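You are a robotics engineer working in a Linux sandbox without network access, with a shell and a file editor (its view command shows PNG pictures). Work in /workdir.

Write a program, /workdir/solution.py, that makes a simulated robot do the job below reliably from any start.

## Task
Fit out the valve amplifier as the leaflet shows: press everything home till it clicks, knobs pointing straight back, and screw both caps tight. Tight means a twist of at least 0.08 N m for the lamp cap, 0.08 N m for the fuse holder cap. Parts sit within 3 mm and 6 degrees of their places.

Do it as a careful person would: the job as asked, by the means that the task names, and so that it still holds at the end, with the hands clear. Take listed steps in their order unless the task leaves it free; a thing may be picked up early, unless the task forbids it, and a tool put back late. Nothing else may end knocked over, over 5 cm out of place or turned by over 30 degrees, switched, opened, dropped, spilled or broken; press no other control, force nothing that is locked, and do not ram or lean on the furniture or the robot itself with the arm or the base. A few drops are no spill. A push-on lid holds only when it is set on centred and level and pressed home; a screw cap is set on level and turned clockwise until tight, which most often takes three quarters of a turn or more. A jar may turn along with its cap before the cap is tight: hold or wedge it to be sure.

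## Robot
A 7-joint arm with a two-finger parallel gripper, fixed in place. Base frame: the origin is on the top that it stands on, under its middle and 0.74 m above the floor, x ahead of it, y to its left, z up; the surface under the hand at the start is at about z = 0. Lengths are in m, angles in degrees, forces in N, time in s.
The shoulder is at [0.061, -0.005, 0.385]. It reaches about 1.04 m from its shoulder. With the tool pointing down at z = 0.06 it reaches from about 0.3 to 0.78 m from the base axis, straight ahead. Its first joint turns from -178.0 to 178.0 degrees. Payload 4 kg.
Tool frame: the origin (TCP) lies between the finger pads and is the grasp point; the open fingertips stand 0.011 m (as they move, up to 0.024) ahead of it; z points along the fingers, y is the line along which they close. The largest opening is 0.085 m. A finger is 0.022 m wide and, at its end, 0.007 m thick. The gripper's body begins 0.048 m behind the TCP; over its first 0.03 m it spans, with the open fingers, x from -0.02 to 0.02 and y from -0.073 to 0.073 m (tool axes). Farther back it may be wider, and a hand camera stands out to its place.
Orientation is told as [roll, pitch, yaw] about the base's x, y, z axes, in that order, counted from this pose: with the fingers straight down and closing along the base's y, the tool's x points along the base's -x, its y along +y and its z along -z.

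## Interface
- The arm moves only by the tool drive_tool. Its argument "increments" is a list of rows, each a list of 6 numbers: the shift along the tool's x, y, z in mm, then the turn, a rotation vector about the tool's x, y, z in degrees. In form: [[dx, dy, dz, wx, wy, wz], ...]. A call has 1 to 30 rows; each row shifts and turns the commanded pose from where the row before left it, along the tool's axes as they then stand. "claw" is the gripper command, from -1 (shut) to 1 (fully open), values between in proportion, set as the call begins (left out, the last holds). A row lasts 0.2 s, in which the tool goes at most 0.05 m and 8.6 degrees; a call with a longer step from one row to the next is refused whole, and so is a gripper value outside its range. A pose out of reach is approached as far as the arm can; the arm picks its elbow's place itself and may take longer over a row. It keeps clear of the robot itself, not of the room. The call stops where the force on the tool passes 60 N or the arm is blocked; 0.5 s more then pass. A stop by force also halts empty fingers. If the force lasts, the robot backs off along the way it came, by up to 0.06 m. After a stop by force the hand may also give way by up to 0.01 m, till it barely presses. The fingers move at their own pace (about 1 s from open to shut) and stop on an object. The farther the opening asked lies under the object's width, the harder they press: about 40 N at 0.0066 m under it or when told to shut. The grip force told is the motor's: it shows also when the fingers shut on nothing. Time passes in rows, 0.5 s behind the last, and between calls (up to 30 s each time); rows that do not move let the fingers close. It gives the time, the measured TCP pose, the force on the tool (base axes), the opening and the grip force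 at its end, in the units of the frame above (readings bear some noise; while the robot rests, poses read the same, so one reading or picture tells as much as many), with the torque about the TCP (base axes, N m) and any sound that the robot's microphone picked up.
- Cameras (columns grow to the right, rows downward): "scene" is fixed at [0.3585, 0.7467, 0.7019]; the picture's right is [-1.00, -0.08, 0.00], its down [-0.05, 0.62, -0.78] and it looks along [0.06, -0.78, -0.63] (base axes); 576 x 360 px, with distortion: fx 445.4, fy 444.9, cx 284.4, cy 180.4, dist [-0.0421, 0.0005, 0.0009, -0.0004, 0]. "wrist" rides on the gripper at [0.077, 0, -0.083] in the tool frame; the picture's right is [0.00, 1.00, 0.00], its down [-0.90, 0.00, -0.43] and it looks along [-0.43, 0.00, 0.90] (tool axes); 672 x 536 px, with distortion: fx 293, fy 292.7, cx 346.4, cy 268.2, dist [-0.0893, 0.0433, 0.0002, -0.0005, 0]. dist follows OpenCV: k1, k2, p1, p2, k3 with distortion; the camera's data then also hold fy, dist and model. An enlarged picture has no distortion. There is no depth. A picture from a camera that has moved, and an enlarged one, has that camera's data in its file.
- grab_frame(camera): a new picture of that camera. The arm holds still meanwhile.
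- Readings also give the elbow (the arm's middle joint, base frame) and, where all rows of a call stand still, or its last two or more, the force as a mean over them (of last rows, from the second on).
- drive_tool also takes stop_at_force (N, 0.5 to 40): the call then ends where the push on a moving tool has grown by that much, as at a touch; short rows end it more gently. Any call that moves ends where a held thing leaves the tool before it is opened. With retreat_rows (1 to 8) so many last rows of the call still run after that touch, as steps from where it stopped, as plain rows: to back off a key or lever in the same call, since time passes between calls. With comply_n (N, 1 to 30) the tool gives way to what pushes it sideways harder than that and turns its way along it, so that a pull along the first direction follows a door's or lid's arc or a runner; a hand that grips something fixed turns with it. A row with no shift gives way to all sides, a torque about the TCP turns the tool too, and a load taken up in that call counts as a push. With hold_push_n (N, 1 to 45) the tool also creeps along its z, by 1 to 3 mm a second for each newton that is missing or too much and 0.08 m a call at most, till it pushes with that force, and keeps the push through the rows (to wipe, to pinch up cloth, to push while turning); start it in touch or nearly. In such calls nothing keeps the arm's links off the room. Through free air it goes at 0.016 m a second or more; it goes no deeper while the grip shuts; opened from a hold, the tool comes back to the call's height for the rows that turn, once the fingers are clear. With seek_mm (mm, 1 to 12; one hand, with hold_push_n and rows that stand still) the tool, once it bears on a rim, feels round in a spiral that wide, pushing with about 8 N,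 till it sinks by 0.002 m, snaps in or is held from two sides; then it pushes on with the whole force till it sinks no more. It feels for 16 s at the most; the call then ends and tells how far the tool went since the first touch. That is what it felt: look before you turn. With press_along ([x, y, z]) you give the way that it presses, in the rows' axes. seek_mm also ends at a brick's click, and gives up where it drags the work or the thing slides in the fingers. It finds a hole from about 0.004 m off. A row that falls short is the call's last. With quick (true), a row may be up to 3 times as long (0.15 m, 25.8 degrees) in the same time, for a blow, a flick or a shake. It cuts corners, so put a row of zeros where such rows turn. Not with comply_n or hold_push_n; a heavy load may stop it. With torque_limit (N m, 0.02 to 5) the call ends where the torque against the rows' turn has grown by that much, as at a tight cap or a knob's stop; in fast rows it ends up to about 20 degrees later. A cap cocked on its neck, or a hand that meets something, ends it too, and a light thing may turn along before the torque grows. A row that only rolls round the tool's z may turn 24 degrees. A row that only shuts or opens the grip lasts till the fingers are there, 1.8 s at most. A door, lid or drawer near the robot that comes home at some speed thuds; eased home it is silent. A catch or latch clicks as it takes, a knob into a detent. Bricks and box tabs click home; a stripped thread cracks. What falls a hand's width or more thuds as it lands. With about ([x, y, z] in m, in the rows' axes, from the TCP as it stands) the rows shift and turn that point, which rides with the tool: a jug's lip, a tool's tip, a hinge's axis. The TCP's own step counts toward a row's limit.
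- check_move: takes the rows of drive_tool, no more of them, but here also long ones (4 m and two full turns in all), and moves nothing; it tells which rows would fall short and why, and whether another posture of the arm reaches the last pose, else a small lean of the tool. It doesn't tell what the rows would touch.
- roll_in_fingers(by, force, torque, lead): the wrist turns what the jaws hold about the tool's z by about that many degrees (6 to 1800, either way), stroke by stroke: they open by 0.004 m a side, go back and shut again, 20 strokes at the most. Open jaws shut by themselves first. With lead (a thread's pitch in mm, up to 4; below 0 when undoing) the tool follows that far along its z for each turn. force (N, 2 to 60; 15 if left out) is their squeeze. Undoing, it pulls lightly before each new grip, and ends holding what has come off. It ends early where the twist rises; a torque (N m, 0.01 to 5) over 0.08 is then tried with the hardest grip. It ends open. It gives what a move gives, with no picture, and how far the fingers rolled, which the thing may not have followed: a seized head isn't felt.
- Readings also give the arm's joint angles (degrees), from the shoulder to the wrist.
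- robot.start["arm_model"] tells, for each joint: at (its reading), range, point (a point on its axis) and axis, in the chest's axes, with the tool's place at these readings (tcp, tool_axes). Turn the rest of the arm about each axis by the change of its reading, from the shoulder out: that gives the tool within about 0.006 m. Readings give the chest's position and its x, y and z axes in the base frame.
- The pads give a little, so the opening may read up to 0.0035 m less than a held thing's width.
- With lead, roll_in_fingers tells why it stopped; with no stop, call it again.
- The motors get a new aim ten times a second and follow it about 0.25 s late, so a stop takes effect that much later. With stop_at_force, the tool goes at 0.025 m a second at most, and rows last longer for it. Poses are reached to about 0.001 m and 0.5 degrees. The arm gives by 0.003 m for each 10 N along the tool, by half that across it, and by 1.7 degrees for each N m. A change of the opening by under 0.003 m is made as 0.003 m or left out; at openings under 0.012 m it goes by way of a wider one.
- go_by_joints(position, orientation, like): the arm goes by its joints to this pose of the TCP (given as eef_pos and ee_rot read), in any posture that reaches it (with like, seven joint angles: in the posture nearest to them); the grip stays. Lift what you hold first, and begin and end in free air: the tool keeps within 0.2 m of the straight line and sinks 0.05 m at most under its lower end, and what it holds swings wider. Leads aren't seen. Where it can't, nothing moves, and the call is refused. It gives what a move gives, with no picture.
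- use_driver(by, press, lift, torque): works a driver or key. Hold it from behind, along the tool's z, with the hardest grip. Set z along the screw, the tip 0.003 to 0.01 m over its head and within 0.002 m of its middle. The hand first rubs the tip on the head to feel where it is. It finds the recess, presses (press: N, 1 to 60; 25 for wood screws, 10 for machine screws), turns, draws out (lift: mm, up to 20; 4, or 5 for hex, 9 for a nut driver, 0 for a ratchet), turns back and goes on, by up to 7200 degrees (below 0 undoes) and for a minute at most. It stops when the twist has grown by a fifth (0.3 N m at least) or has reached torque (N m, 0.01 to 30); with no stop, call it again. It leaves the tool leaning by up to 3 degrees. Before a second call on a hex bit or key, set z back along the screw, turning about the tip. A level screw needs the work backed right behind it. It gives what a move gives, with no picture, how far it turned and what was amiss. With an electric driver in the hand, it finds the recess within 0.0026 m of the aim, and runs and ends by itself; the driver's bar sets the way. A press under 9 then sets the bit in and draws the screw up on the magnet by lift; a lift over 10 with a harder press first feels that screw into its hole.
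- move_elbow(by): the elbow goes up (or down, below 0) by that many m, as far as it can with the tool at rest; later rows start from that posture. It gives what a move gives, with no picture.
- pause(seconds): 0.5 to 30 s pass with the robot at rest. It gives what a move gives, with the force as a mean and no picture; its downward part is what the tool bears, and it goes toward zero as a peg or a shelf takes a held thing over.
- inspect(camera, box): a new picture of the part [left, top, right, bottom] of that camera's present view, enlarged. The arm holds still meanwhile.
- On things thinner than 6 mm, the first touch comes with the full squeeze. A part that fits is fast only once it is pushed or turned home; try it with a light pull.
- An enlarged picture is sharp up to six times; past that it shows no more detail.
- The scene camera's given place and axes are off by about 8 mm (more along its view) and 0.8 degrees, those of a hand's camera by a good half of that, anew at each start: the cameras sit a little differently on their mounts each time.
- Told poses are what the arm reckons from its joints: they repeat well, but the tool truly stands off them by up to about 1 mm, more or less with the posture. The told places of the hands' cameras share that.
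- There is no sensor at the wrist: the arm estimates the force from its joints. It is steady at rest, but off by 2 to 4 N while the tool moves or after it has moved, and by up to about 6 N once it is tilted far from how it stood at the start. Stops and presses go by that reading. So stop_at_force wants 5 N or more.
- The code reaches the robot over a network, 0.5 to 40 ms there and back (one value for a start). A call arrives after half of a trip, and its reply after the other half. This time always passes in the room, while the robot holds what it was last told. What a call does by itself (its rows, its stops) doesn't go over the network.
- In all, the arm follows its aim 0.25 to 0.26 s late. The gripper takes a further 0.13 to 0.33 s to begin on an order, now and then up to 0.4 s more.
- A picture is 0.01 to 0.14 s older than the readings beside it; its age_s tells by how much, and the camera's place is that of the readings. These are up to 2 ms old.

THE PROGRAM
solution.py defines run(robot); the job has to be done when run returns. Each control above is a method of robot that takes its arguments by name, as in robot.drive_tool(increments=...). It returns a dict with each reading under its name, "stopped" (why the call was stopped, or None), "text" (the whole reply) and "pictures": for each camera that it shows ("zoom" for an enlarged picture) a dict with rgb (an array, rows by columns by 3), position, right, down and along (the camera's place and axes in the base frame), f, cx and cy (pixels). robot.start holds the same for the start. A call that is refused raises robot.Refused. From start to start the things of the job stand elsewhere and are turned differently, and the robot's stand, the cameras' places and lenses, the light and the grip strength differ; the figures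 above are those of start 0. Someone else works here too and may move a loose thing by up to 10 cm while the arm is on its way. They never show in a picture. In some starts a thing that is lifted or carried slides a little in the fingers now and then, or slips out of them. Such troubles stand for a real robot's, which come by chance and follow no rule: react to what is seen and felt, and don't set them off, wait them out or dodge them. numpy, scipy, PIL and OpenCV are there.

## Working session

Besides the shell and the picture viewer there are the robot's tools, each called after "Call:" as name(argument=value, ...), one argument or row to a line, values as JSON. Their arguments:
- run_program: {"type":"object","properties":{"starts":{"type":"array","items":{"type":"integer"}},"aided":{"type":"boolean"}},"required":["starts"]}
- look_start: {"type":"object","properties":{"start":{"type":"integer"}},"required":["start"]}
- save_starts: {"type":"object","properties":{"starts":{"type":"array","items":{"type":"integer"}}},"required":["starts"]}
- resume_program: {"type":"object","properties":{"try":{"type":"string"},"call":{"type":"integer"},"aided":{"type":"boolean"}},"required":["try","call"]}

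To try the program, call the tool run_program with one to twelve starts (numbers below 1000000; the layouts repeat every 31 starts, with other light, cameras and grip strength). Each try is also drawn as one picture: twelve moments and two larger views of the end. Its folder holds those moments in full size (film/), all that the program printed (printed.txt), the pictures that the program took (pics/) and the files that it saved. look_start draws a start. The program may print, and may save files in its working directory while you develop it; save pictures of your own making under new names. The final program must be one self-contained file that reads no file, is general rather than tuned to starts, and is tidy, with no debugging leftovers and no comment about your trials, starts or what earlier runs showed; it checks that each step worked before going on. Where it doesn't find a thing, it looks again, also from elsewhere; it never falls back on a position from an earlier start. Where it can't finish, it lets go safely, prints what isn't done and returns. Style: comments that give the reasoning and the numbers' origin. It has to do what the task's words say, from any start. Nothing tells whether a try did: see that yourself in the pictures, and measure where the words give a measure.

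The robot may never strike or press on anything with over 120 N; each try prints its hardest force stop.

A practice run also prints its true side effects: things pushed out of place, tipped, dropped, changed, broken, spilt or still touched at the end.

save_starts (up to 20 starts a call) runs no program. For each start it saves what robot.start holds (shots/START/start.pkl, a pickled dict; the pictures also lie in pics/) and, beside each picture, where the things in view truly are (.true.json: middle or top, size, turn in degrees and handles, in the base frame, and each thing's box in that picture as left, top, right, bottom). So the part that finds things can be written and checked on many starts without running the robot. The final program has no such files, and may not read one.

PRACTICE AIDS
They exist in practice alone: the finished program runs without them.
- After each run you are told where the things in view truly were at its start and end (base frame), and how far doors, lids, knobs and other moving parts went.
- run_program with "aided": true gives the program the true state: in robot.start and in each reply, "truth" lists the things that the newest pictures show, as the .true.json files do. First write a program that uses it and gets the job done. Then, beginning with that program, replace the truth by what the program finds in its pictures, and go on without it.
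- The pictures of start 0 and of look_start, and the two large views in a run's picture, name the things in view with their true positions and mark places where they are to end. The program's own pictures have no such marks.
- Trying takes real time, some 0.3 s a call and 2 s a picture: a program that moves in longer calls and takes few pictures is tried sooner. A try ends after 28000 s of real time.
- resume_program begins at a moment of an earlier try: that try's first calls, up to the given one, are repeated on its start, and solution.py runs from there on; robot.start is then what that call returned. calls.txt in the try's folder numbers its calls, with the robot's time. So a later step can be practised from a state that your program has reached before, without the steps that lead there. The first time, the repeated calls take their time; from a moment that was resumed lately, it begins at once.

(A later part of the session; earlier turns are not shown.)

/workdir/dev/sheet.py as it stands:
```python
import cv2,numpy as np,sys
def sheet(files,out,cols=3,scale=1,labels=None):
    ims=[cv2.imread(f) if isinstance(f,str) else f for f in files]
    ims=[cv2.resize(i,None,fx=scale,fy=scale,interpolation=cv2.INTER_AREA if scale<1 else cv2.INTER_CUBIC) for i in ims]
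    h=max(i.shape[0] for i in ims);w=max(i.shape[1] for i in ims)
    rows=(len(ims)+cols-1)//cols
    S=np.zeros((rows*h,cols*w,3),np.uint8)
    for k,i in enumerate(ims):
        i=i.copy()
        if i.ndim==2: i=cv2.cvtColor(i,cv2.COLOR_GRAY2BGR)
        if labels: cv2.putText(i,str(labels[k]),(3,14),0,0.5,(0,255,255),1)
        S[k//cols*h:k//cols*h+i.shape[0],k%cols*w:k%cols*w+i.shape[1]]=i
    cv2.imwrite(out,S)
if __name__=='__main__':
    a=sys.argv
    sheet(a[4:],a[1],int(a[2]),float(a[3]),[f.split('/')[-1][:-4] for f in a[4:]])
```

Call:
run_program(
  starts=[64,65,68,69,70,73,74,90],
)

```text
start 64: the program ran to its end; ended at 1533 s after 933 calls; force stops 0; side effects: none; picture: runs/029_start64/film.png
truly, at the start (base frame, m): amplifier chassis middle [0.274, 0.21, 0.057], turned -88.0 degrees; preamp valve middle [0.238, 0.582, 0.041], turned -90.0 degrees; valve shield middle [0.35, -0.021, 0.022], turned -178.0 degrees; preamp valve middle [0.189, 0.516, 0.01], turned -162.0 degrees; valve shield middle [0.341, -0.118, 0.039], turned -94.0 degrees; preamp valve middle [0.238, 0.462, 0.041], turned -90.0 degrees; valve shield middle [0.336, -0.182, 0.039], turned -94.0 degrees; power valve middle [0.3, 0.582, 0.05], turned -90.0 degrees; power valve middle [0.3, 0.522, 0.05], turned -90.0 degrees; rectifier valve middle [0.3, 0.462, 0.055], turned -90.0 degrees; amplifier knob middle [0.295, -0.046, 0.017], turned -74.0 degrees; amplifier knob middle [0.291, -0.108, 0.017], turned -129.0 degrees; amplifier knob middle [0.287, -0.17, 0.017], turned -44.0 degrees; amplifier knob middle [0.252, -0.055, 0.017], turned -104.0 degrees; amplifier knob middle [0.247, -0.117, 0.017], turned -64.0 degrees; amplifier knob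 middle [0.243, -0.179, 0.017], turned -149.0 degrees
truly, at the end (base frame, m): amplifier chassis middle [0.274, 0.21, 0.057], turned -88.0 degrees; valve shield middle [0.27, 0.25, 0.083], turned 14.0 degrees; valve shield middle [0.266, 0.36, 0.083], turned -28.0 degrees; valve shield middle [0.268, 0.305, 0.083], turned 122.0 degrees; power valve middle [0.275, 0.123, 0.094], turned -103.0 degrees; power valve middle [0.273, 0.185, 0.094], turned -103.0 degrees; rectifier valve middle [0.277, 0.06, 0.099], turned -163.0 degrees; amplifier knob middle [0.208, 0.142, 0.064], turned -88.0 degrees; amplifier knob middle [0.203, 0.274, 0.064], turned -89.0 degrees; amplifier knob middle [0.205, 0.23, 0.064], turned -88.0 degrees; amplifier knob middle [0.207, 0.186, 0.064], turned -88.0 degrees; amplifier knob middle [0.2, 0.362, 0.064], turned -89.0 degrees; amplifier knob middle [0.202, 0.318, 0.064], turned -87.0 degrees; lamp cap middle [0.21, 0.092, 0.073], turned -43.0 degrees; fuse holder cap middle [0.212, 0.045, 0.079], turned -43.0 degrees; knob board middle [0.273, -0.113, 0.01], turned -94.0 degrees
done 19 t1533 cpu86 calls 933 rss 477 4 troubles 271:the bulb is not where it should be | 712:the shield is not where it should be | 790:the shield does not go in

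start 65: the program ran to its end; ended at 1246 s after 790 calls; force stops 0; side effects: none; picture: runs/029_start65/film.png
truly, at the start (base frame, m): amplifier chassis middle [0.27, 0.267, 0.057], turned -92.0 degrees; preamp valve middle [0.226, 0.634, 0.041], turned -83.0 degrees; valve shield middle [0.348, 0.0, 0.039], turned -90.0 degrees; preamp valve middle [0.232, 0.574, 0.041], turned -83.0 degrees; valve shield middle [0.347, -0.052, 0.022], turned 127.0 degrees; preamp valve middle [0.239, 0.515, 0.041], turned -83.0 degrees; valve shield middle [0.362, -0.113, 0.022], turned -110.0 degrees; power valve middle [0.287, 0.641, 0.05], turned -83.0 degrees; power valve middle [0.294, 0.582, 0.05], turned -83.0 degrees; rectifier valve middle [0.301, 0.522, 0.055], turned -83.0 degrees; amplifier knob middle [0.298, 0.003, 0.017], turned -70.0 degrees; amplifier knob middle [0.298, -0.059, 0.017], turned -125.0 degrees; amplifier knob middle [0.298, -0.121, 0.017], turned -40.0 degrees; amplifier knob middle [0.255, -0.009, 0.017], turned -100.0 degrees; amplifier knob middle [0.255, -0.071, 0.017], turned -60.0 degrees; amplifier knob middle [0.255, -0.133, 0.017], turned -145.0 degrees
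truly, at the end (base frame, m): amplifier chassis middle [0.27, 0.267, 0.057], turned -92.0 degrees; valve shield middle [0.273, 0.417, 0.083], turned -77.0 degrees; preamp valve middle [0.27, 0.307, 0.081], turned -77.0 degrees; valve shield middle [0.27, 0.307, 0.083], turned -97.0 degrees; valve shield middle [0.271, 0.362, 0.083], turned 164.0 degrees; power valve middle [0.265, 0.18, 0.094], turned -137.0 degrees; power valve middle [0.268, 0.242, 0.094], turned -2.0 degrees; rectifier valve middle [0.264, 0.117, 0.099], turned -107.0 degrees; amplifier knob middle [0.2, 0.204, 0.064], turned -90.0 degrees; amplifier knob middle [0.204, 0.336, 0.064], turned -92.0 degrees; amplifier knob middle [0.203, 0.292, 0.064], turned -92.0 degrees; amplifier knob middle [0.202, 0.248, 0.064], turned -92.0 degrees; amplifier knob middle [0.206, 0.38, 0.064], turned -93.0 degrees; amplifier knob middle [0.207, 0.424, 0.064], turned -90.0 degrees; lamp cap middle [0.199, 0.154, 0.073], turned -62.0 degrees; fuse holder cap middle [0.197, 0.108, 0.079], turned -32.0 degrees
done 19 t1246 cpu63 calls 790 rss 459 2 troubles 635:the shield has shifted | 674:the shield is not where it should be

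start 68: the program ran to its end; ended at 786 s after 490 calls; force stops 0; side effects: none; picture: runs/029_start68/film.png
truly, at the start (base frame, m): amplifier chassis middle [0.287, 0.262, 0.057], turned -91.0 degrees; preamp valve middle [0.238, 0.632, 0.041], turned -90.0 degrees; valve shield middle [0.354, 0.042, 0.02], turned 142.0 degrees; preamp valve middle [0.19, 0.541, 0.011], turned -97.0 degrees; valve shield middle [0.365, -0.02, 0.022], turned -80.0 degrees; preamp valve middle [0.238, 0.512, 0.041], turned -90.0 degrees; valve shield middle [0.36, -0.154, 0.022], turned -91.0 degrees; power valve middle [0.3, 0.632, 0.05], turned -90.0 degrees; power valve middle [0.3, 0.572, 0.05], turned -90.0 degrees; rectifier valve middle [0.3, 0.512, 0.055], turned -90.0 degrees; amplifier knob middle [0.298, 0.003, 0.017], turned -70.0 degrees; amplifier knob middle [0.298, -0.059, 0.017], turned -125.0 degrees; amplifier knob middle [0.298, -0.121, 0.017], turned -40.0 degrees; amplifier knob middle [0.255, -0.009, 0.017], turned -100.0 degrees; amplifier knob middle [0.255, -0.071, 0.017], turned -60.0 degrees; amplifier knob middle [0.255, -0.133, 0.017], turned -145.0 degrees
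truly, at the end (base frame, m): amplifier chassis middle [0.287, 0.262, 0.057], turned -91.0 degrees; mains fuse middle [0.208, -0.095, 0.024], turned -90.0 degrees; preamp valve middle [0.238, 0.632, 0.041], turned -90.0 degrees; valve shield middle [0.355, 0.042, 0.02], turned 142.0 degrees; preamp valve middle [0.19, 0.541, 0.011], turned -97.0 degrees; valve shield middle [0.365, -0.02, 0.022], turned -80.0 degrees; preamp valve middle [0.238, 0.512, 0.041], turned -90.0 degrees; valve shield middle [0.36, -0.154, 0.022], turned -91.0 degrees; power valve middle [0.3, 0.632, 0.05], turned -90.0 degrees; power valve middle [0.3, 0.572, 0.05], turned -90.0 degrees; rectifier valve middle [0.3, 0.512, 0.055], turned -90.0 degrees; amplifier knob middle [0.298, 0.003, 0.017], turned -70.0 degrees; amplifier knob middle [0.222, 0.419, 0.065], turned -94.0 degrees; amplifier knob middle [0.202, 0.389, 0.062], turned 25.0 degrees; amplifier knob middle [0.255, -0.009, 0.017], turned -100.0 degrees; amplifier knob middle [0.247, 0.4, 0.061], turned -102.0 degrees
done 0 t786 cpu68 calls 490 rss 526 9 troubles 162:the knob is not where it should be | 259:the knob is not where it should be | 376:the knob is not where it should be

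start 69: the program ran to its end; ended at 1274 s after 817 calls; force stops 0; side effects: none; picture: runs/029_start69/film.png
truly, at the start (base frame, m): amplifier chassis middle [0.288, 0.216, 0.057], turned -89.0 degrees; preamp valve middle [0.192, 0.599, 0.011], turned 164.0 degrees; valve shield middle [0.392, 0.0, 0.014], turned 68.0 degrees; preamp valve middle [0.238, 0.522, 0.041], turned -90.0 degrees; valve shield middle [0.372, -0.124, 0.022], turned 95.0 degrees; preamp valve middle [0.238, 0.462, 0.041], turned -90.0 degrees; valve shield middle [0.384, -0.204, 0.021], turned 18.0 degrees; power valve middle [0.3, 0.582, 0.05], turned -90.0 degrees; power valve middle [0.3, 0.522, 0.05], turned -90.0 degrees; rectifier valve middle [0.3, 0.462, 0.055], turned -90.0 degrees; amplifier knob middle [0.298, -0.047, 0.017], turned -70.0 degrees; amplifier knob middle [0.298, -0.109, 0.017], turned -125.0 degrees; amplifier knob middle [0.298, -0.171, 0.017], turned -40.0 degrees; amplifier knob middle [0.255, -0.059, 0.017], turned -100.0 degrees; amplifier knob middle [0.255, -0.121, 0.017], turned -60.0 degrees; amplifier knob middle [0.255, -0.183, 0.017], turned -145.0 degrees
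truly, at the end (base frame, m): amplifier chassis middle [0.289, 0.216, 0.057], turned -89.0 degrees; preamp valve middle [0.286, 0.256, 0.081], turned 31.0 degrees; valve shield middle [0.286, 0.256, 0.083], turned 62.0 degrees; valve shield middle [0.285, 0.311, 0.083], turned 16.0 degrees; valve shield middle [0.284, 0.366, 0.083], turned 121.0 degrees; power valve middle [0.287, 0.191, 0.094], turned -134.0 degrees; power valve middle [0.288, 0.129, 0.094], turned -104.0 degrees; rectifier valve middle [0.289, 0.066, 0.099], turned -105.0 degrees; amplifier knob middle [0.221, 0.194, 0.064], turned -89.0 degrees; amplifier knob middle [0.218, 0.37, 0.064], turned -89.0 degrees; amplifier knob middle [0.219, 0.282, 0.064], turned -89.0 degrees; amplifier knob middle [0.222, 0.15, 0.064], turned -90.0 degrees; amplifier knob middle [0.22, 0.238, 0.064], turned -87.0 degrees; amplifier knob middle [0.219, 0.326, 0.064], turned -89.0 degrees; lamp cap middle [0.223, 0.1, 0.073], turned -44.0 degrees; fuse holder cap middle [0.223, 0.053, 0.079], turned -44.0 degrees
done 19 t1274 cpu76 calls 817 rss 521 1 troubles 584:the fingers did not get hold of the prea

start 70: the program ran to its end; ended at 1271 s after 796 calls; force stops 0; side effects: none; picture: runs/029_start70/film.png
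truly, at the start (base frame, m): amplifier chassis middle [0.287, 0.215, 0.057], turned -96.0 degrees; preamp valve middle [0.238, 0.582, 0.041], turned -90.0 degrees; valve shield middle [0.357, -0.069, 0.022], turned -157.0 degrees; preamp valve middle [0.19, 0.514, 0.011], turned 80.0 degrees; valve shield middle [0.348, -0.115, 0.039], turned -90.0 degrees; preamp valve middle [0.238, 0.462, 0.041], turned -90.0 degrees; valve shield middle [0.411, -0.199, 0.014], turned -2.0 degrees; power valve middle [0.3, 0.582, 0.05], turned -90.0 degrees; power valve middle [0.3, 0.522, 0.05], turned -90.0 degrees; rectifier valve middle [0.3, 0.462, 0.055], turned -90.0 degrees; amplifier knob middle [0.298, -0.047, 0.017], turned -70.0 degrees; amplifier knob middle [0.298, -0.109, 0.017], turned -125.0 degrees; amplifier knob middle [0.298, -0.171, 0.017], turned -40.0 degrees; amplifier knob middle [0.25, -0.08, 0.017], turned 89.0 degrees; amplifier knob middle [0.255, -0.121, 0.017], turned -60.0 degrees; amplifier knob middle [0.255, -0.183, 0.017], turned -145.0 degrees
truly, at the end (base frame, m): amplifier chassis middle [0.287, 0.215, 0.057], turned -96.0 degrees; valve shield middle [0.289, 0.255, 0.083], turned -46.0 degrees; valve shield middle [0.3, 0.365, 0.083], turned -35.0 degrees; valve shield middle [0.295, 0.31, 0.083], turned 69.0 degrees; power valve middle [0.277, 0.129, 0.094], turned -126.0 degrees; power valve middle [0.283, 0.191, 0.094], turned -103.0 degrees; rectifier valve middle [0.27, 0.066, 0.099], turned -96.0 degrees; amplifier knob middle [0.218, 0.201, 0.064], turned -96.0 degrees; amplifier knob middle [0.231, 0.333, 0.064], turned -96.0 degrees; amplifier knob middle [0.226, 0.289, 0.064], turned -94.0 degrees; amplifier knob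 middle [0.213, 0.158, 0.064], turned -96.0 degrees; amplifier knob middle [0.222, 0.245, 0.064], turned -96.0 degrees; amplifier knob middle [0.235, 0.376, 0.064], turned -96.0 degrees; lamp cap middle [0.208, 0.108, 0.073], turned 69.0 degrees; fuse holder cap middle [0.204, 0.061, 0.079], turned -36.0 degrees; knob board middle [0.28, -0.115, 0.01], turned -90.0 degrees
done 19 t1271 cpu83 calls 796 rss 673 1 troubles 692:the shield has shifted

start 73: the program ran to its end; ended at 1184 s after 758 calls; force stops 1, the hardest at 60 N; side effects: none; picture: runs/029_start73/film.png
truly, at the start (base frame, m): amplifier chassis middle [0.282, 0.212, 0.057], turned -87.0 degrees; preamp valve middle [0.172, 0.605, 0.011], turned 157.0 degrees; valve shield middle [0.348, -0.05, 0.039], turned -90.0 degrees; preamp valve middle [0.237, 0.515, 0.041], turned -93.0 degrees; valve shield middle [0.348, -0.115, 0.039], turned -90.0 degrees; preamp valve middle [0.19, 0.504, 0.01], turned 155.0 degrees; valve shield middle [0.348, -0.18, 0.039], turned -90.0 degrees; power valve middle [0.302, 0.572, 0.05], turned -93.0 degrees; power valve middle [0.299, 0.512, 0.05], turned -93.0 degrees; rectifier valve middle [0.296, 0.452, 0.055], turned -93.0 degrees; amplifier knob middle [0.298, -0.047, 0.017], turned -70.0 degrees; amplifier knob middle [0.298, -0.109, 0.017], turned -125.0 degrees; amplifier knob middle [0.298, -0.171, 0.017], turned -40.0 degrees; amplifier knob middle [0.255, -0.059, 0.017], turned -100.0 degrees; amplifier knob middle [0.255, -0.121, 0.017], turned -60.0 degrees; amplifier knob middle [0.255, -0.183, 0.017], turned -145.0 degrees
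truly, at the end (base frame, m): amplifier chassis middle [0.282, 0.212, 0.057], turned -87.0 degrees; valve shield middle [0.275, 0.307, 0.083], turned -42.0 degrees; valve shield middle [0.273, 0.362, 0.083], turned -28.0 degrees; preamp valve middle [0.278, 0.252, 0.081], turned -21.0 degrees; valve shield middle [0.278, 0.252, 0.083], turned 3.0 degrees; power valve middle [0.281, 0.187, 0.094], turned -87.0 degrees; power valve middle [0.284, 0.125, 0.094], turned -102.0 degrees; rectifier valve middle [0.287, 0.062, 0.099], turned -162.0 degrees; amplifier knob middle [0.217, 0.144, 0.064], turned -87.0 degrees; amplifier knob middle [0.209, 0.319, 0.064], turned -87.0 degrees; amplifier knob middle [0.211, 0.276, 0.064], turned -87.0 degrees; amplifier knob middle [0.215, 0.188, 0.064], turned -86.0 degrees; amplifier knob middle [0.207, 0.363, 0.064], turned -88.0 degrees; amplifier knob middle [0.213, 0.232, 0.064], turned -89.0 degrees; lamp cap middle [0.22, 0.094, 0.073], turned -27.0 degrees; fuse holder cap middle [0.222, 0.047, 0.079], turned -42.0 degrees
done 19 t1184 cpu58 calls 758 rss 444 0 troubles

start 74: the program ran to its end; ended at 1242 s after 813 calls; force stops 0; side effects: none; picture: runs/029_start74/film.png
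truly, at the start (base frame, m): amplifier chassis middle [0.274, 0.158, 0.057], turned -91.0 degrees; preamp valve middle [0.189, 0.439, 0.01], turned 158.0 degrees; valve shield middle [0.364, -0.092, 0.022], turned 156.0 degrees; preamp valve middle [0.157, 0.476, 0.01], turned 100.0 degrees; valve shield middle [0.348, -0.165, 0.039], turned -90.0 degrees; preamp valve middle [0.238, 0.412, 0.041], turned -90.0 degrees; valve shield middle [0.511, -0.29, 0.014], turned 157.0 degrees; power valve middle [0.3, 0.532, 0.05], turned -90.0 degrees; power valve middle [0.3, 0.472, 0.05], turned -90.0 degrees; rectifier valve middle [0.3, 0.412, 0.055], turned -90.0 degrees; amplifier knob middle [0.298, -0.097, 0.017], turned -70.0 degrees; amplifier knob middle [0.298, -0.159, 0.017], turned -125.0 degrees; amplifier knob middle [0.298, -0.221, 0.017], turned -40.0 degrees; amplifier knob middle [0.255, -0.109, 0.017], turned -100.0 degrees; amplifier knob middle [0.255, -0.171, 0.017], turned -60.0 degrees; amplifier knob middle [0.255, -0.233, 0.017], turned -145.0 degrees
truly, at the end (base frame, m): amplifier chassis middle [0.274, 0.158, 0.057], turned -91.0 degrees; preamp valve middle [0.273, 0.199, 0.081], turned -16.0 degrees; valve shield middle [0.274, 0.253, 0.083], turned 14.0 degrees; valve shield middle [0.275, 0.308, 0.083], turned 104.0 degrees; valve shield middle [0.273, 0.198, 0.083], turned -166.0 degrees; power valve middle [0.271, 0.071, 0.094], turned -91.0 degrees; power valve middle [0.272, 0.134, 0.094], turned -121.0 degrees; rectifier valve middle [0.27, 0.009, 0.099], turned -166.0 degrees; amplifier knob middle [0.205, 0.094, 0.064], turned -91.0 degrees; amplifier knob middle [0.207, 0.226, 0.064], turned -90.0 degrees; amplifier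 knob middle [0.207, 0.182, 0.064], turned -93.0 degrees; amplifier knob middle [0.206, 0.138, 0.064], turned -89.0 degrees; amplifier knob middle [0.208, 0.27, 0.064], turned -89.0 degrees; amplifier knob middle [0.209, 0.314, 0.064], turned -91.0 degrees; lamp cap middle [0.205, 0.044, 0.073], turned -46.0 degrees; fuse holder cap middle [0.204, -0.003, 0.079], turned -46.0 degrees
done 19 t1242 cpu72 calls 813 rss 470 1 troubles 672:the shield has shifted

start 90: the program ran to its end; ended at 1318 s after 842 calls; force stops 0; side effects: none; picture: runs/029_start90/film.png
truly, at the start (base frame, m): amplifier chassis middle [0.28, 0.21, 0.057], turned -90.0 degrees; preamp valve middle [0.238, 0.582, 0.041], turned -90.0 degrees; valve shield middle [0.369, -0.054, 0.022], turned 150.0 degrees; preamp valve middle [0.238, 0.522, 0.041], turned -90.0 degrees; valve shield middle [0.348, -0.115, 0.039], turned -90.0 degrees; preamp valve middle [0.226, 0.417, 0.011], turned 166.0 degrees; valve shield middle [0.348, -0.18, 0.039], turned -90.0 degrees; power valve middle [0.3, 0.582, 0.05], turned -90.0 degrees; power valve middle [0.3, 0.522, 0.05], turned -90.0 degrees; rectifier valve middle [0.3, 0.462, 0.055], turned -90.0 degrees; amplifier knob middle [0.298, -0.047, 0.017], turned -70.0 degrees; amplifier knob middle [0.298, -0.109, 0.017], turned -125.0 degrees; amplifier knob middle [0.298, -0.171, 0.017], turned -40.0 degrees; amplifier knob middle [0.255, -0.059, 0.017], turned -100.0 degrees; amplifier knob middle [0.255, -0.121, 0.017], turned -60.0 degrees; amplifier knob middle [0.255, -0.183, 0.017], turned -145.0 degrees
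truly, at the end (base frame, m): amplifier chassis middle [0.28, 0.21, 0.057], turned -90.0 degrees; valve shield middle [0.278, 0.25, 0.083], turned 0.0 degrees; valve shield middle [0.278, 0.36, 0.083], turned -16.0 degrees; valve shield middle [0.278, 0.305, 0.083], turned 105.0 degrees; power valve middle [0.278, 0.123, 0.094], turned -115.0 degrees; power valve middle [0.278, 0.185, 0.094], turned -150.0 degrees; rectifier valve middle [0.277, 0.06, 0.099], turned -165.0 degrees; amplifier knob middle [0.212, 0.145, 0.064], turned -91.0 degrees; amplifier knob middle [0.212, 0.233, 0.064], turned -91.0 degrees; amplifier knob middle [0.212, 0.277, 0.064], turned -90.0 degrees; amplifier knob middle [0.212, 0.189, 0.064], turned -91.0 degrees; amplifier knob middle [0.212, 0.321, 0.064], turned -90.0 degrees; amplifier knob middle [0.212, 0.365, 0.064], turned -90.0 degrees; lamp cap middle [0.212, 0.095, 0.073], turned -45.0 degrees; fuse holder cap middle [0.212, 0.048, 0.079], turned -45.0 degrees; knob board middle [0.28, -0.115, 0.01], turned -90.0 degrees
done 19 t1318 cpu74 calls 842 rss 481 2 troubles 262:the fingers met something | 314:the bulb is not where it should be
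```

```bash
cd /workdir; cut -c1-170 runs/029_start68/ev.txt | head -60; grep -n -B6 -A4 "force" runs/029_start73/ev.txt | cut -c1-200
```

```text
23 t37 calib (-1.4 3.3 -17.9) [-0.19  0.42 -0.19] chassis (287.5 263.4 -0.4) -91.3 s0.72
39 t57 located rack (271.3 573.2 -0.5) -89.9
39 t57 study (294.8 583.3) missing {'knob': 6, 'fuse': 1, 'bulb': 1, 'fuse cap': 1, 'lamp cap': 1, 'preamp valve': 1, 'shield': 3}
56 t80 located tray (280.9 -64.3 -0.5) -90.0
56 t80 study (280.1 -56.5) missing {'bulb': 1, 'lamp cap': 1, 'preamp valve': 1, 'shield': 3}
67 t109 examine shield (360 -153 21) LY177/89 65/92 ok 
79 t134 examine shield (355 42 19) LY143/101 64/86 ok 
88 t149 examine shield (366 -18 20) LY-173/89 62/78 ok 
98 t170 examine preamp valve (190 542 10) LY-97/89 68/84 ok 
111 t202 examine lamp cap (209 19 18) LY143/89 70/77 ok 
128 t231 examine bulb (258 -186 4) LY-165/88 64/87 ok 
128 t231 == seat 0 knob
128 t231 PLAN knob (256 -132 15) up0 c0.5 a15 h7 tilt15 -> seat cpu0
133 t242  glance knob 77/79 d (0.1 0.3 -0.0) a0.1 z7.0 ptr -53.5  
137 t247  grip w20.7/21.0 f42 off (-0.8 0.1 0.1)
141 t255  held 59/57 d (-7.9 -2.4 -6.0) a1.5 spin-0.7 TAKEN 
142 t255  refit s0.72 (0.2 0.2 0.0) 0.05
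146 t259  trued by 0.0 left 0.7
149 t262  inserted foot (4.4 2.0 47.1) clicks 0
152 t266  glance knob 17/24 d (-1.2 -1.5 0.5) a0.3 z54.6 ptr -0.1  FAIL
162 t280  glance3 knob 14/5 d (-7.9 1.7 -0.1) a0.6 z54.6 ptr -0.1  FAIL
162 t280 TROUBLE the knob is not where it should be
189 t313 study (223.1 420.1) missing {'knob': 1}
199 t330 examine knob (238 426 60) LY9/180 38/55 NO 
209 t346 examine knob (237 428 61) LY123/94 39/57 NO 
209 t346 PLAN knob (256 -70 16) up0 c0.6 a15 h7 tilt15 -> seat cpu0
214 t358  glance knob 78/67 d (0.1 0.5 -0.0) a0.1 z7.1 ptr 31.4  
218 t363  grip w20.4/21.0 f42 off (-0.1 0.3 -0.2)
222 t370  held 66/33 d (-5.8 2.2 -6.0) a2.1 spin1.6 TAKEN 
223 t370  refit s0.79 (0.9 -0.1 -0.0) -0.00
229 t392  held 29/33 d (-5.2 2.7 -4.9) a1.4 spin0.4  
233 t402 STOP stopped in row 2: it sank and bears again, or is held from two sides; the commanded pose is now the measured o
235 t404  held 26/38 d (-5.4 3.2 -5.5) a1.4 spin-1.6  
244 t410  trued by -7.2 left 4.4
247 t414  inserted foot (0.0 0.0 56.3) clicks 0
250 t416  glance knob 16/18 d (1.5 1.5 0.1) a0.4 z55.9 ptr 0.0  FAIL
259 t427  glance3 knob 22/18 d (1.4 -0.8 -0.7) a2.4 z55.9 ptr 0.0  FAIL
259 t427 TROUBLE the knob is not where it should be
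288 t463 study (224.0 420.0) missing {'knob': 2}
297 t478 examine knob (249 425 62) LY126/92 42/63 NO 
307 t492 examine knob (247 424 60) LY-81/180 39/61 NO 
317 t509 examine knob (238 410 60) up0 37/66 NO 
327 t525 examine knob (237 408 61) LY-48/90 60/61 ok 
327 t525 PLAN knob (299 -120 16) up0 c0.9 a8 h3 tilt8 -> seat cpu0
331 t534  glance knob 71/71 d (-0.2 0.8 -0.0) a0.0 z7.3 ptr 51.5  
335 t539  grip w20.4/21.0 f42 off (-0.2 -0.4 -0.4)
339 t547  held 62/75 d (-5.0 2.0 -6.8) a1.1 spin-0.8 TAKEN 
340 t547  refit s0.80 (0.4 0.2 -0.0) -0.02
344 t568 STOP stopped in row 2: it sank and bears again, or is held from two sides; the commanded pose is now the measured o
346 t570  held 39/48 d (-5.1 2.2 -6.7) a1.9 spin3.4  
350 t584 STOP stopped in row 2: it sank and bears again, or is held from two sides; the commanded pose is now the measured o
352 t585  held 33/66 d (-5.1 2.6 -6.5) a0.1 spin-3.2  
361 t592  trued by -1.2 left 14.0
364 t596  inserted foot (-0.1 -0.2 56.3) clicks 0
367 t599  glance knob 13/0 d (1.9 2.2 0.1) a0.8 z55.9 ptr 0.0  FAIL
376 t609  glance3 knob 23/5 d (7.4 -0.1 -0.6) a2.8 z55.9 ptr 0.0  FAIL
376 t609 TROUBLE the knob is not where it should be
404 t644  glance4 knob 16/17 d (-0.5 1.6 -0.0) a4.5 z61.9 ptr 43.9  FAIL
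404 t644 study (223.7 420.2) missing {'knob': 3}
414 t662 examine knob (202 391 61) LY-65/90 70/56 ok 
147-615 t967  grip w28.8/29.0 f47 off (0.3 -0.6 -0.7)
148-619 t974  held 86/27 d (-1.5 -0.5 -0.8) a0.3  TAKEN 
149-620 t974  refit s0.74 (0.0 -1.1 -0.0) -0.02
150-624 t990 STOP stopped in row 2: it sank and bears again, or is held from two sides; the commanded pose is now the measured o
151-627 t994  inserted foot (-0.4 0.5 48.5) clicks 0
152-630 t998  glance shield 91/88 d (-0.5 -0.8 -0.3) a0.4 z51.6   
153:639 t1012 STOP stopped in row 4: the force on the tool passed its limit at 60 N (the readings are from after the stop); the c
154-641 t1015  top press True
155-641 t1015 == seat 14 shield
156-641 t1015 PLAN shield (348 -48 38) up1 c0.2 a8 h24 tilt8 -> seat cpu0
157-646 t1023  glance shield 82/59 d (-0.2 0.1 -0.1) a0.5 z7.1   
```

```bash
cd /workdir; grep -h calib runs/02[2-9]*/ev.txt | sed 's/chassis.*) / /' | awk '{$1="";$2="";$3="";print}' | tr -s ' ' | paste - - | column -t -s$'\t' | head -40; sed -n '1,150p' src/40_vision.py
```

```text
# --------------------------------------------------------------------------------------
# Finding and fitting edges
# --------------------------------------------------------------------------------------

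def edge_normals(picture, points, tangents, pose=None):
    """Pixel places of edge points, and the unit normals of the edges there."""
    px = picture.project(points, pose)
    along = unit(picture.project(points + 0.1 * MM * tangents, pose) - px)
    return px, along[..., ::-1] * [1, -1]


def edge_strength(picture, px, normals):
    """How steeply the picture changes across the normals, less what it changes along the edges."""
    xx, xy, yy = np.moveaxis(sample(picture.tensor, px), -1, 0)
    nx, ny = np.moveaxis(normals, -1, 0)
    across = xx * nx * nx + 2 * xy * nx * ny + yy * ny * ny
    return np.sqrt(np.maximum(0, 3 * across - 2 * (xx + yy)))


class EdgeScan:
    """The edges that a picture shows within `reach` (mm) of a model's, along their normals."""

    def __init__(self, picture, state, x, edges, spread, reach):
        pose, camera = state(x, picture)
        points, tangents = edges(picture, pose)
        px, normals = edge_normals(picture, pose.place(points), tangents @ pose.rot.T, camera)
        seen = picture.shows(px)
        self.count = seen.sum()
        if self.count < 4:
            return
        points, px, normals = points[seen], px[seen], normals[seen]
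        self.per_mm = MM / np.median(picture.pixel_size(pose.place(points)))
        self.reach = max(reach * self.per_mm, 1.5)
        offsets = np.arange(-np.ceil(self.reach + 1), np.ceil(self.reach + 1) + 0.1, 0.5)
        strength = edge_strength(picture, px[:, None] + offsets[:, None] * normals[:, None],
                                 normals[:, None])
        before, here, after = strength[:, :-2], strength[:, 1:-1], strength[:, 2:]
        self.peaks = np.where((here > before) & (here >= after), here, 0)
        self.offsets = offsets[1:-1] + np.clip(
            0.25 * (after - before) / np.maximum(2 * here - before - after, 1e-9), -0.5, 0.5)
        self.weights = self.peaks ** 2 / (self.peaks ** 2 + (3 * picture.grain) ** 2)
        # Pixels that each point moves along its normal when a parameter changes by its spread.
        nudged = [state(x + step, picture) for step in np.diag(spread * 1e-3)]
        self.slopes = 1e3 * np.transpose([dot(picture.project(p.place(points), c) - px, normals)
                                          for p, c in nudged])

    def nearest(self):
        """For each point, the offset (pixels) of the best edge near it, and its weight (0 to 1)."""
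        best = (np.sqrt(self.peaks) * np.exp(-(self.offsets / self.reach) ** 2)).argmax(1)
        return self.offsets[np.arange(self.count), best], self.weights[np.arange(self.count), best]

    def agreement(self, steps, within):
        """For each step of the parameters, the weight of the points that land near an edge;
        `within` is a share of the reach."""
        width = max(within * self.reach, 0.8) * 2
        columns = np.arange(self.weights.shape[1])
        near = np.minimum(self.weights[::2] @ np.exp(-((columns - columns[:, None]) / width) ** 2), 1)
        index = np.clip(2 * self.slopes[::2] @ steps.T + columns.mean() + 0.5, 0, columns[-1])
        return np.take_along_axis(near, index.astype(int), 1).sum(0)


def best_step(scans, size):
    """The step (in spreads) that lays most points on edges, by random trials that close in on the
    best ones. Unlike least squares it is not caught by streaks and flutes near the true edges."""
    random, steps = np.random.default_rng(0), np.zeros((1, size))
    for scatter, within in ((1, 0.14), (0.35, 0.09), (0.15, 0.06), (0.07, 0.045)):
        steps = np.resize(steps, (1500, size)) + scatter * random.normal(size=(1500, size))
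        score = sum(scan.agreement(steps, within) for scan in scans)
        steps = steps[np.argsort(-score * np.exp(-0.01 * dot(steps, steps)))[:30]]
    return steps[0]


def fit_edges(pictures, state, edges, spread, reaches, search=False):
    """Fits a model's edges to pictures, by weighted least squares with ever smaller reach.

    state(x, picture) gives the model's pose and the camera's for parameters x, which start at
    0 and are expected to stay within `spread`. edges(picture, pose) gives the points and
    tangents in sight, in the model's frame. `reaches` are the distances in mm that an edge may
    be off, round by round; with `search` the first round tries the whole spread.
    Returns x and the share of points that lie on an edge.
    """
    spread = np.asarray(spread, float)
    x, support = np.zeros(len(spread)), 0.0
    for number, reach in enumerate(reaches):
        scans = [EdgeScan(picture, state, x, edges, spread, reach) for picture in pictures]
        scans = [scan for scan in scans if scan.count >= 4]
        if not scans:
            return x, 0.0
        if search and number == 0:
            x = spread * best_step(scans, len(x))
            continue
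        rows, gaps, weights, hits = [], [], [], []
        for scan in scans:
            offsets, weight = scan.nearest()
            # Neighbouring points share their errors, so each counts as good to 2/3 of the reach.
            rows.append(scan.slopes / (scan.reach / 1.5))
            gaps.append(offsets / (scan.reach / 1.5))
            weights.append(weight)
            hits.append(weight * (np.abs(offsets) < max(0.4 * scan.per_mm, 1.0)))
        rows, gaps, weights = np.vstack(rows), np.concatenate(gaps), np.concatenate(weights)
        step = np.zeros(len(x))
        for _ in range(4):
            trusted = rows.T * (weights / (1 + (2 * (gaps - rows @ step)) ** 2))
            step = np.linalg.solve(trusted @ rows + np.eye(len(x)), trusted @ gaps - x / spread)
        x, support = x + step * spread, float(np.concatenate(hits).mean())
    return x, support


class Plan:
    """A level grid over part of the bench, onto which pictures are laid as if seen from above."""

    def __init__(self, middle, half, cell):
        self.middle, self.cell, self.low = middle, cell, middle[:2] - half
        self.count = int(round(2 * half / cell))
        steps = np.arange(self.count) * cell
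        self.xy = self.low + np.stack(np.meshgrid(steps, steps), -1)

    def index(self, points):
        """Column and row (as fractions) of points."""
        return (np.asarray(points)[..., :2] - self.low) / self.cell

    def lay(self, picture, z):
        """The picture's tones on the level plane at this height, and where it shows that plane."""
        px = picture.project(np.dstack([self.xy, np.full(self.xy.shape[:2], z)]))
        blur = 0.4 * self.cell / max(picture.pixel_size(np.r_[self.xy.mean((0, 1)), z]), 1e-5)
        tone = cv2.GaussianBlur(picture.tone(), (0, 0), np.clip(blur, 0.1, 3))
        return sample(tone, px), picture.shows(px)

    def edge_field(self, pictures, z):
        """Mean edge direction of the pictures on a plane, as a vector of twice the angle (so an
        edge's sign does not count). Its length nears 1 for any clear edge, whatever the contrast."""
        total, views = 0, 0
        for picture in pictures:
            tone, seen = self.lay(picture, z)
            seen = cv2.erode(seen.astype(np.uint8), np.ones((5, 5)))
            dx, dy = (cv2.Sobel(tone, -1, *order, scale=1 / 8) for order in ((1, 0), (0, 1)))
            xx, xy, yy = dot(dx, dx), dot(dx, dy), dot(dy, dy)
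            total = total + np.dstack([xx - yy, 2 * xy]) * (seen / (xx + yy + 0.25 ** 2))[..., None]
            views = views + seen
        return (total / np.maximum(views, min(len(pictures), 1.5))[..., None]).astype(np.float32)

    def match(self, field, edges, yaws):
        """For each cell, the best agreement (up to 1) of a flat pattern of edges, and its yaw."""
        points, tangents = edges
        half = int(norm(points[:, :2]).max() / self.cell) + 2
        best, best_yaw = np.full(field.shape[:2], -1, np.float32), np.zeros(field.shape[:2])
        for yaw in yaws:
            column, row = np.round((points @ about(UP, yaw).T)[:, :2] / self.cell).astype(int).T + half
            doubled = heading(2 * (bearing(tangents) + yaw + 90)) / len(points)
            score = 0bash: column: command not found
```

```bash
cd /workdir; sed -n '/^620 /,/^641 /p' runs/029_start73/log.txt | cut -c1-230; sed -n '1,30p' runs/029_start68/log.txt | cut -c1-200; python3 dev/rn.py 3 0.7 29:68 8 11 14 17 20 23
```

```text
620 grab_frame
   #  refit s0.74 (0.0 -1.1 -0.0) -0.02
621 drive incre=2 t 976.0 [275.3, 367.0, 164.6] [0, 0, -116] F [-0.6, 2.2, -0.7] Tz 0.04 w 28.8 47 q [49, 36, -16, 109, 16, 36, -11]  
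622 drive incre=2 t 977.0 [275.3, 366.1, 160.8] [0, 0, -116] F [-1.2, 1.2, -0.5] Tz 0.11 w 28.8 46 q [49, 37, -16, 109, 16, 36, -11]  
623 drive incre=17 stop_=7.0 t 981.0 [275.2, 366.5, 116.4] [0, 0, -117] F [-0.7, 0.2, 0.3] Tz 0.04 w 28.8 47 q [50, 42, -13, 110, 18, 30, -13]  stopped in row 17: the force on the tool changed by as much as was ask
624 drive incre=2 hold_=10 seek_=3 t 990.2 [275.2, 364.3, 101.2] [-1, 1, -116] F [-0.7, 0.2, -1.6] Tz -0.05 w 28.8 46 q [49, 44, -13, 112, 19, 25, -12]  stopped in row 2: it sank and bears again, or is held from two sides; 
   # STOP stopped in row 2: it sank and bears again, or is held from two sides; the commanded pose is now the measured o
625 drive incre=4 hold_=16 t 991.5 [275.4, 364.8, 100.8] [-1, 1, -116] F [-2.6, -1.7, 14.8] Tz -0.1 w 28.8 47 q [49, 44, -13, 112, 19, 25, -12]  
626 drive incre=4 hold_=26 t 992.9 [275.7, 365.8, 97.2] [-1, 2, -116] F [-2.9, 0.7, 21.5] Tz -0.02 w 28.8 47 q [50, 44, -13, 112, 19, 24, -12]  
627 drive incre=3 hold_=3 t 994.0 [275.6, 365.3, 97.7] [-1, 2, -116] F [-0.8, 2.5, 3.1] Tz 0.02 w 28.8 47 q [49, 44, -13, 112, 19, 24, -12]  
   #  inserted foot (-0.4 0.5 48.5) clicks 0
628 drive incre=1 claw=-0.04 t 995.6 [275.5, 365.4, 97.5] [-1, 2, -116] F [0.1, 1.1, -0.6] Tz 0.02 w 41.2 0 q [49, 44, -13, 112, 19, 24, -12]  
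629 drive incre=7 t 997.5 [276.0, 363.5, 159.1] [-1, 2, -116] F [-0.5, 0.0, -0.4] Tz -0.15 w 41.2 0 q [46, 36, -17, 111, 16, 33, -9]  
630 inspect
   #  glance shield 91/88 d (-0.5 -0.8 -0.3) a0.4 z51.6   
631 drive incre=1 claw=-1.0 t 999.0 [276.0, 363.5, 158.9] [-1, 2, -116] F [-0.5, 0.0, -0.4] Tz -0.14 w 0.0 24 q [46, 36, -17, 111, 16, 33, -9]  
632 drive incre=18 t 1003.2 [271.6, 360.8, 168.5] [0, 0, 120] F [-0.7, -1.1, 0.0] Tz -0.21 w 0.0 24 q [73, 35, 19, 111, -18, 37, -103]  
633 go_by  t 1005.0 [271.8, 361.3, 168.2] [0, 0, 120] F [-0.5, 2.2, -1.0] Tz -0.06 w 0.0 25 q [57, 34, -3, 110, 3, 36, -122]  
634 drive incre=3 stop_=7.0 t 1006.1 [270.8, 361.6, 153.8] [0, 0, 120] F [-1.0, 1.5, -0.6] Tz 0.08 w 0.0 24 q [58, 36, -3, 111, 3, 34, -123]  
635 drive incre=2 stop_=7.0 t 1007.0 [271.7, 361.5, 147.5] [0, 0, 120] F [0.8, 0.7, -1.3] Tz -0.03 w 0.0 24 q [58, 36, -3, 111, 3, 32, -122]  
636 drive incre=2 stop_=7.0 t 1008.0 [271.0, 360.8, 141.6] [0, 0, 120] F [-0.3, 1.7, -1.4] Tz -0.04 w 0.0 24 q [57, 37, -3, 111, 3, 31, -122]  
637 drive incre=4 stop_=7.0 t 1009.4 [272.0, 362.0, 138.6] [0, 0, 120] F [0.7, 2.6, 0.8] Tz -0.14 w 0.0 37 q [58, 38, -2, 111, 3, 32, -122]  stopped in row 4: the force on the tool changed by as much as was aske
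638 drive incre=4 hold_=20 t 1010.8 [272.6, 363.1, 138.0] [0, 0, 120] F [-1.4, 0.1, 21.2] Tz -0.14 w 0.0 37 q [58, 38, -2, 111, 3, 31, -122]  
639 drive incre=4 hold_=32 t 1012.0 [274.1, 364.2, 137.5] [0, 0, 120] F [-0.6, -0.1, -0.2] Tz -0.07 w 0.0 37 q [58, 38, -2, 111, 3, 31, -122] snap stopped in row 4: the force on the tool passed its limit at 60 N (the 
   # STOP stopped in row 4: the force on the tool passed its limit at 60 N (the readings are from after the stop); the c
640 drive incre=3 hold_=3 t 1013.1 [274.1, 364.3, 137.4] [0, 0, 120] F [-1.0, -1.0, 3.7] Tz -0.06 w 0.0 37 q [58, 38, -2, 111, 3, 31, -122]  
641 drive incre=5 t 1014.6 [270.8, 361.2, 180.8] [0, 0, 120] F [-0.1, 1.4, -0.5] Tz -0.25 w 0.0 25 q [58, 33, -2, 110, 2, 38, -122]  
1 drive incre=18 t 4.2 [362.1, 40.5, 530.2] [-3, 10, -121] F [0.2, 0.6, -1.2] Tz 0.12 w 85.1 0 q [-46, -2, -40, 86, -12, 94, 65]  
2 go_by  t 6.4 [360.6, 40.6, 529.8] [-4, 10, -120] F [0.2, 0.6, -0.8] Tz 0.15 w 85.1 0 q [-17, -3, -13, 87, -11, 94, 63]  
3 pause secon=0.5 t 7.4 [360.7, 40.6, 529.8] [-4, 10, -120] F [0.2, 0.5, -0.8] Tz 0.14 w 85.1 0 q [-17, -3, -13, 87, -11, 94, 63]  
4 grab_frame
5 drive incre=15 t 13.0 [290.9, 379.2, 260.5] [17, -23, 172] F [-1.3, -1.1, -1.0] Tz 0.13 w 85.1 0 q [47, 46, -9, 72, -5, 89, -57]  
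6 pause secon=0.5 t 14.0 [291.1, 378.9, 260.9] [17, -23, 173] F [-1.2, -1.1, -1.2] Tz 0.13 w 85.1 0 q [47, 46, -9, 72, -5, 89, -57]  
7 grab_frame
8 drive incre=14 t 17.4 [297.0, 286.1, 234.7] [9, 16, 93] F [-2.1, -0.1, 0.0] Tz 0.14 w 85.1 0 q [66, 34, 19, 99, -6, 67, -132]  
9 pause secon=0.5 t 18.4 [296.9, 286.4, 234.7] [9, 16, 94] F [-2.2, -0.1, 0.0] Tz 0.15 w 85.1 0 q [66, 34, 19, 99, -6, 67, -132]  
10 grab_frame
11 drive incre=15 t 22.0 [286.1, 142.6, 260.5] [-17, -23, -174] F [1.3, 0.1, -1.4] Tz 0.0 w 85.1 0 q [4, 22, -8, 118, -18, 62, 3]  
12 pause secon=0.5 t 23.0 [286.3, 142.7, 260.3] [-17, -23, -174] F [0.9, 0.3, -1.2] Tz 0.0 w 85.1 0 q [4, 23, -8, 118, -18, 62, 3]  
13 grab_frame
14 drive incre=15 t 26.7 [234.9, 264.8, 248.4] [10, -8, -89] F [0.9, -0.4, 1.0] Tz -0.02 w 85.1 0 q [49, 19, -25, 122, 27, 49, 0]  
15 pause secon=0.5 t 27.7 [235.2, 264.5, 248.5] [10, -8, -89] F [0.8, -0.4, 1.1] Tz -0.02 w 85.1 0 q [49, 19, -25, 122, 27, 48, 0]  
16 grab_frame
17 drive incre=8 t 29.9 [221.2, 338.9, 230.0] [7, -8, -43] F [-0.8, -0.3, 1.5] Tz -0.04 w 85.1 0 q [46, 26, -35, 118, 36, 45, 32]  
18 go_by  t 31.6 [221.6, 339.2, 230.5] [7, -8, -43] F [0.2, 0.0, 0.1] Tz -0.1 w 85.1 0 q [62, 22, -13, 118, 24, 40, 45]  
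19 pause secon=0.5 t 32.6 [221.5, 339.1, 230.3] [7, -8, -43] F [0.1, 0.0, -0.1] Tz -0.09 w 85.1 0 q [62, 22, -13, 118, 24, 40, 45]  
20 grab_frame
21 drive incre=12 t 35.5 [353.8, 88.1, 213.9] [-19, 18, -80] F [-0.3, 0.4, -1.1] Tz 0.03 w 85.1 0 q [-8, 32, -14, 111, -10, 58, 105]  
22 pause secon=0.5 t 36.6 [353.8, 88.4, 213.9] [-19, 18, -80] F [-0.6, 0.6, -0.8] Tz 0.03 w 85.1 0 q [-8, 32, -14, 112, -10, 58, 105]  
23 grab_frame
   # calib (-1.4 3.3 -17.9) [-0.19  0.42 -0.19] chassis (287.5 263.4 -0.4) -91.3 s0.72
24 drive incre=12 t 45.0 [356.2, 453.8, 210.9] [2, 20, -60] F [0.9, 0.3, -0.6] Tz 0.01 w 85.1 0 q [34, 40, -20, 94, -9, 39, 79]  
25 pause secon=0.5 t 46.0 [356.4, 453.8, 210.8] [2, 20, -60] F [0.8, 0.2, -0.7] Tz 0.01 w 85.1 0 q [34, 40, -20, 94, -9, 39, 79]  
26 grab_frame
27 inspect
28 drive incre=8 t 48.3 [341.2, 570.4, 224.0] [-15, 9, -109] F [0.1, -1.1, -0.8] Tz 0.05 w 85.1 0 q [55, 50, -2, 65, -18, 61, 24]  
29 pause secon=0.5 t 49.4 [341.6, 570.2, 224.2] [-15, 9, -109] F [0.1, -1.2, -0.8] Tz 0.05 w 85.1 0 q [55, 50, -2, 65, -18, 61, 25]  
```

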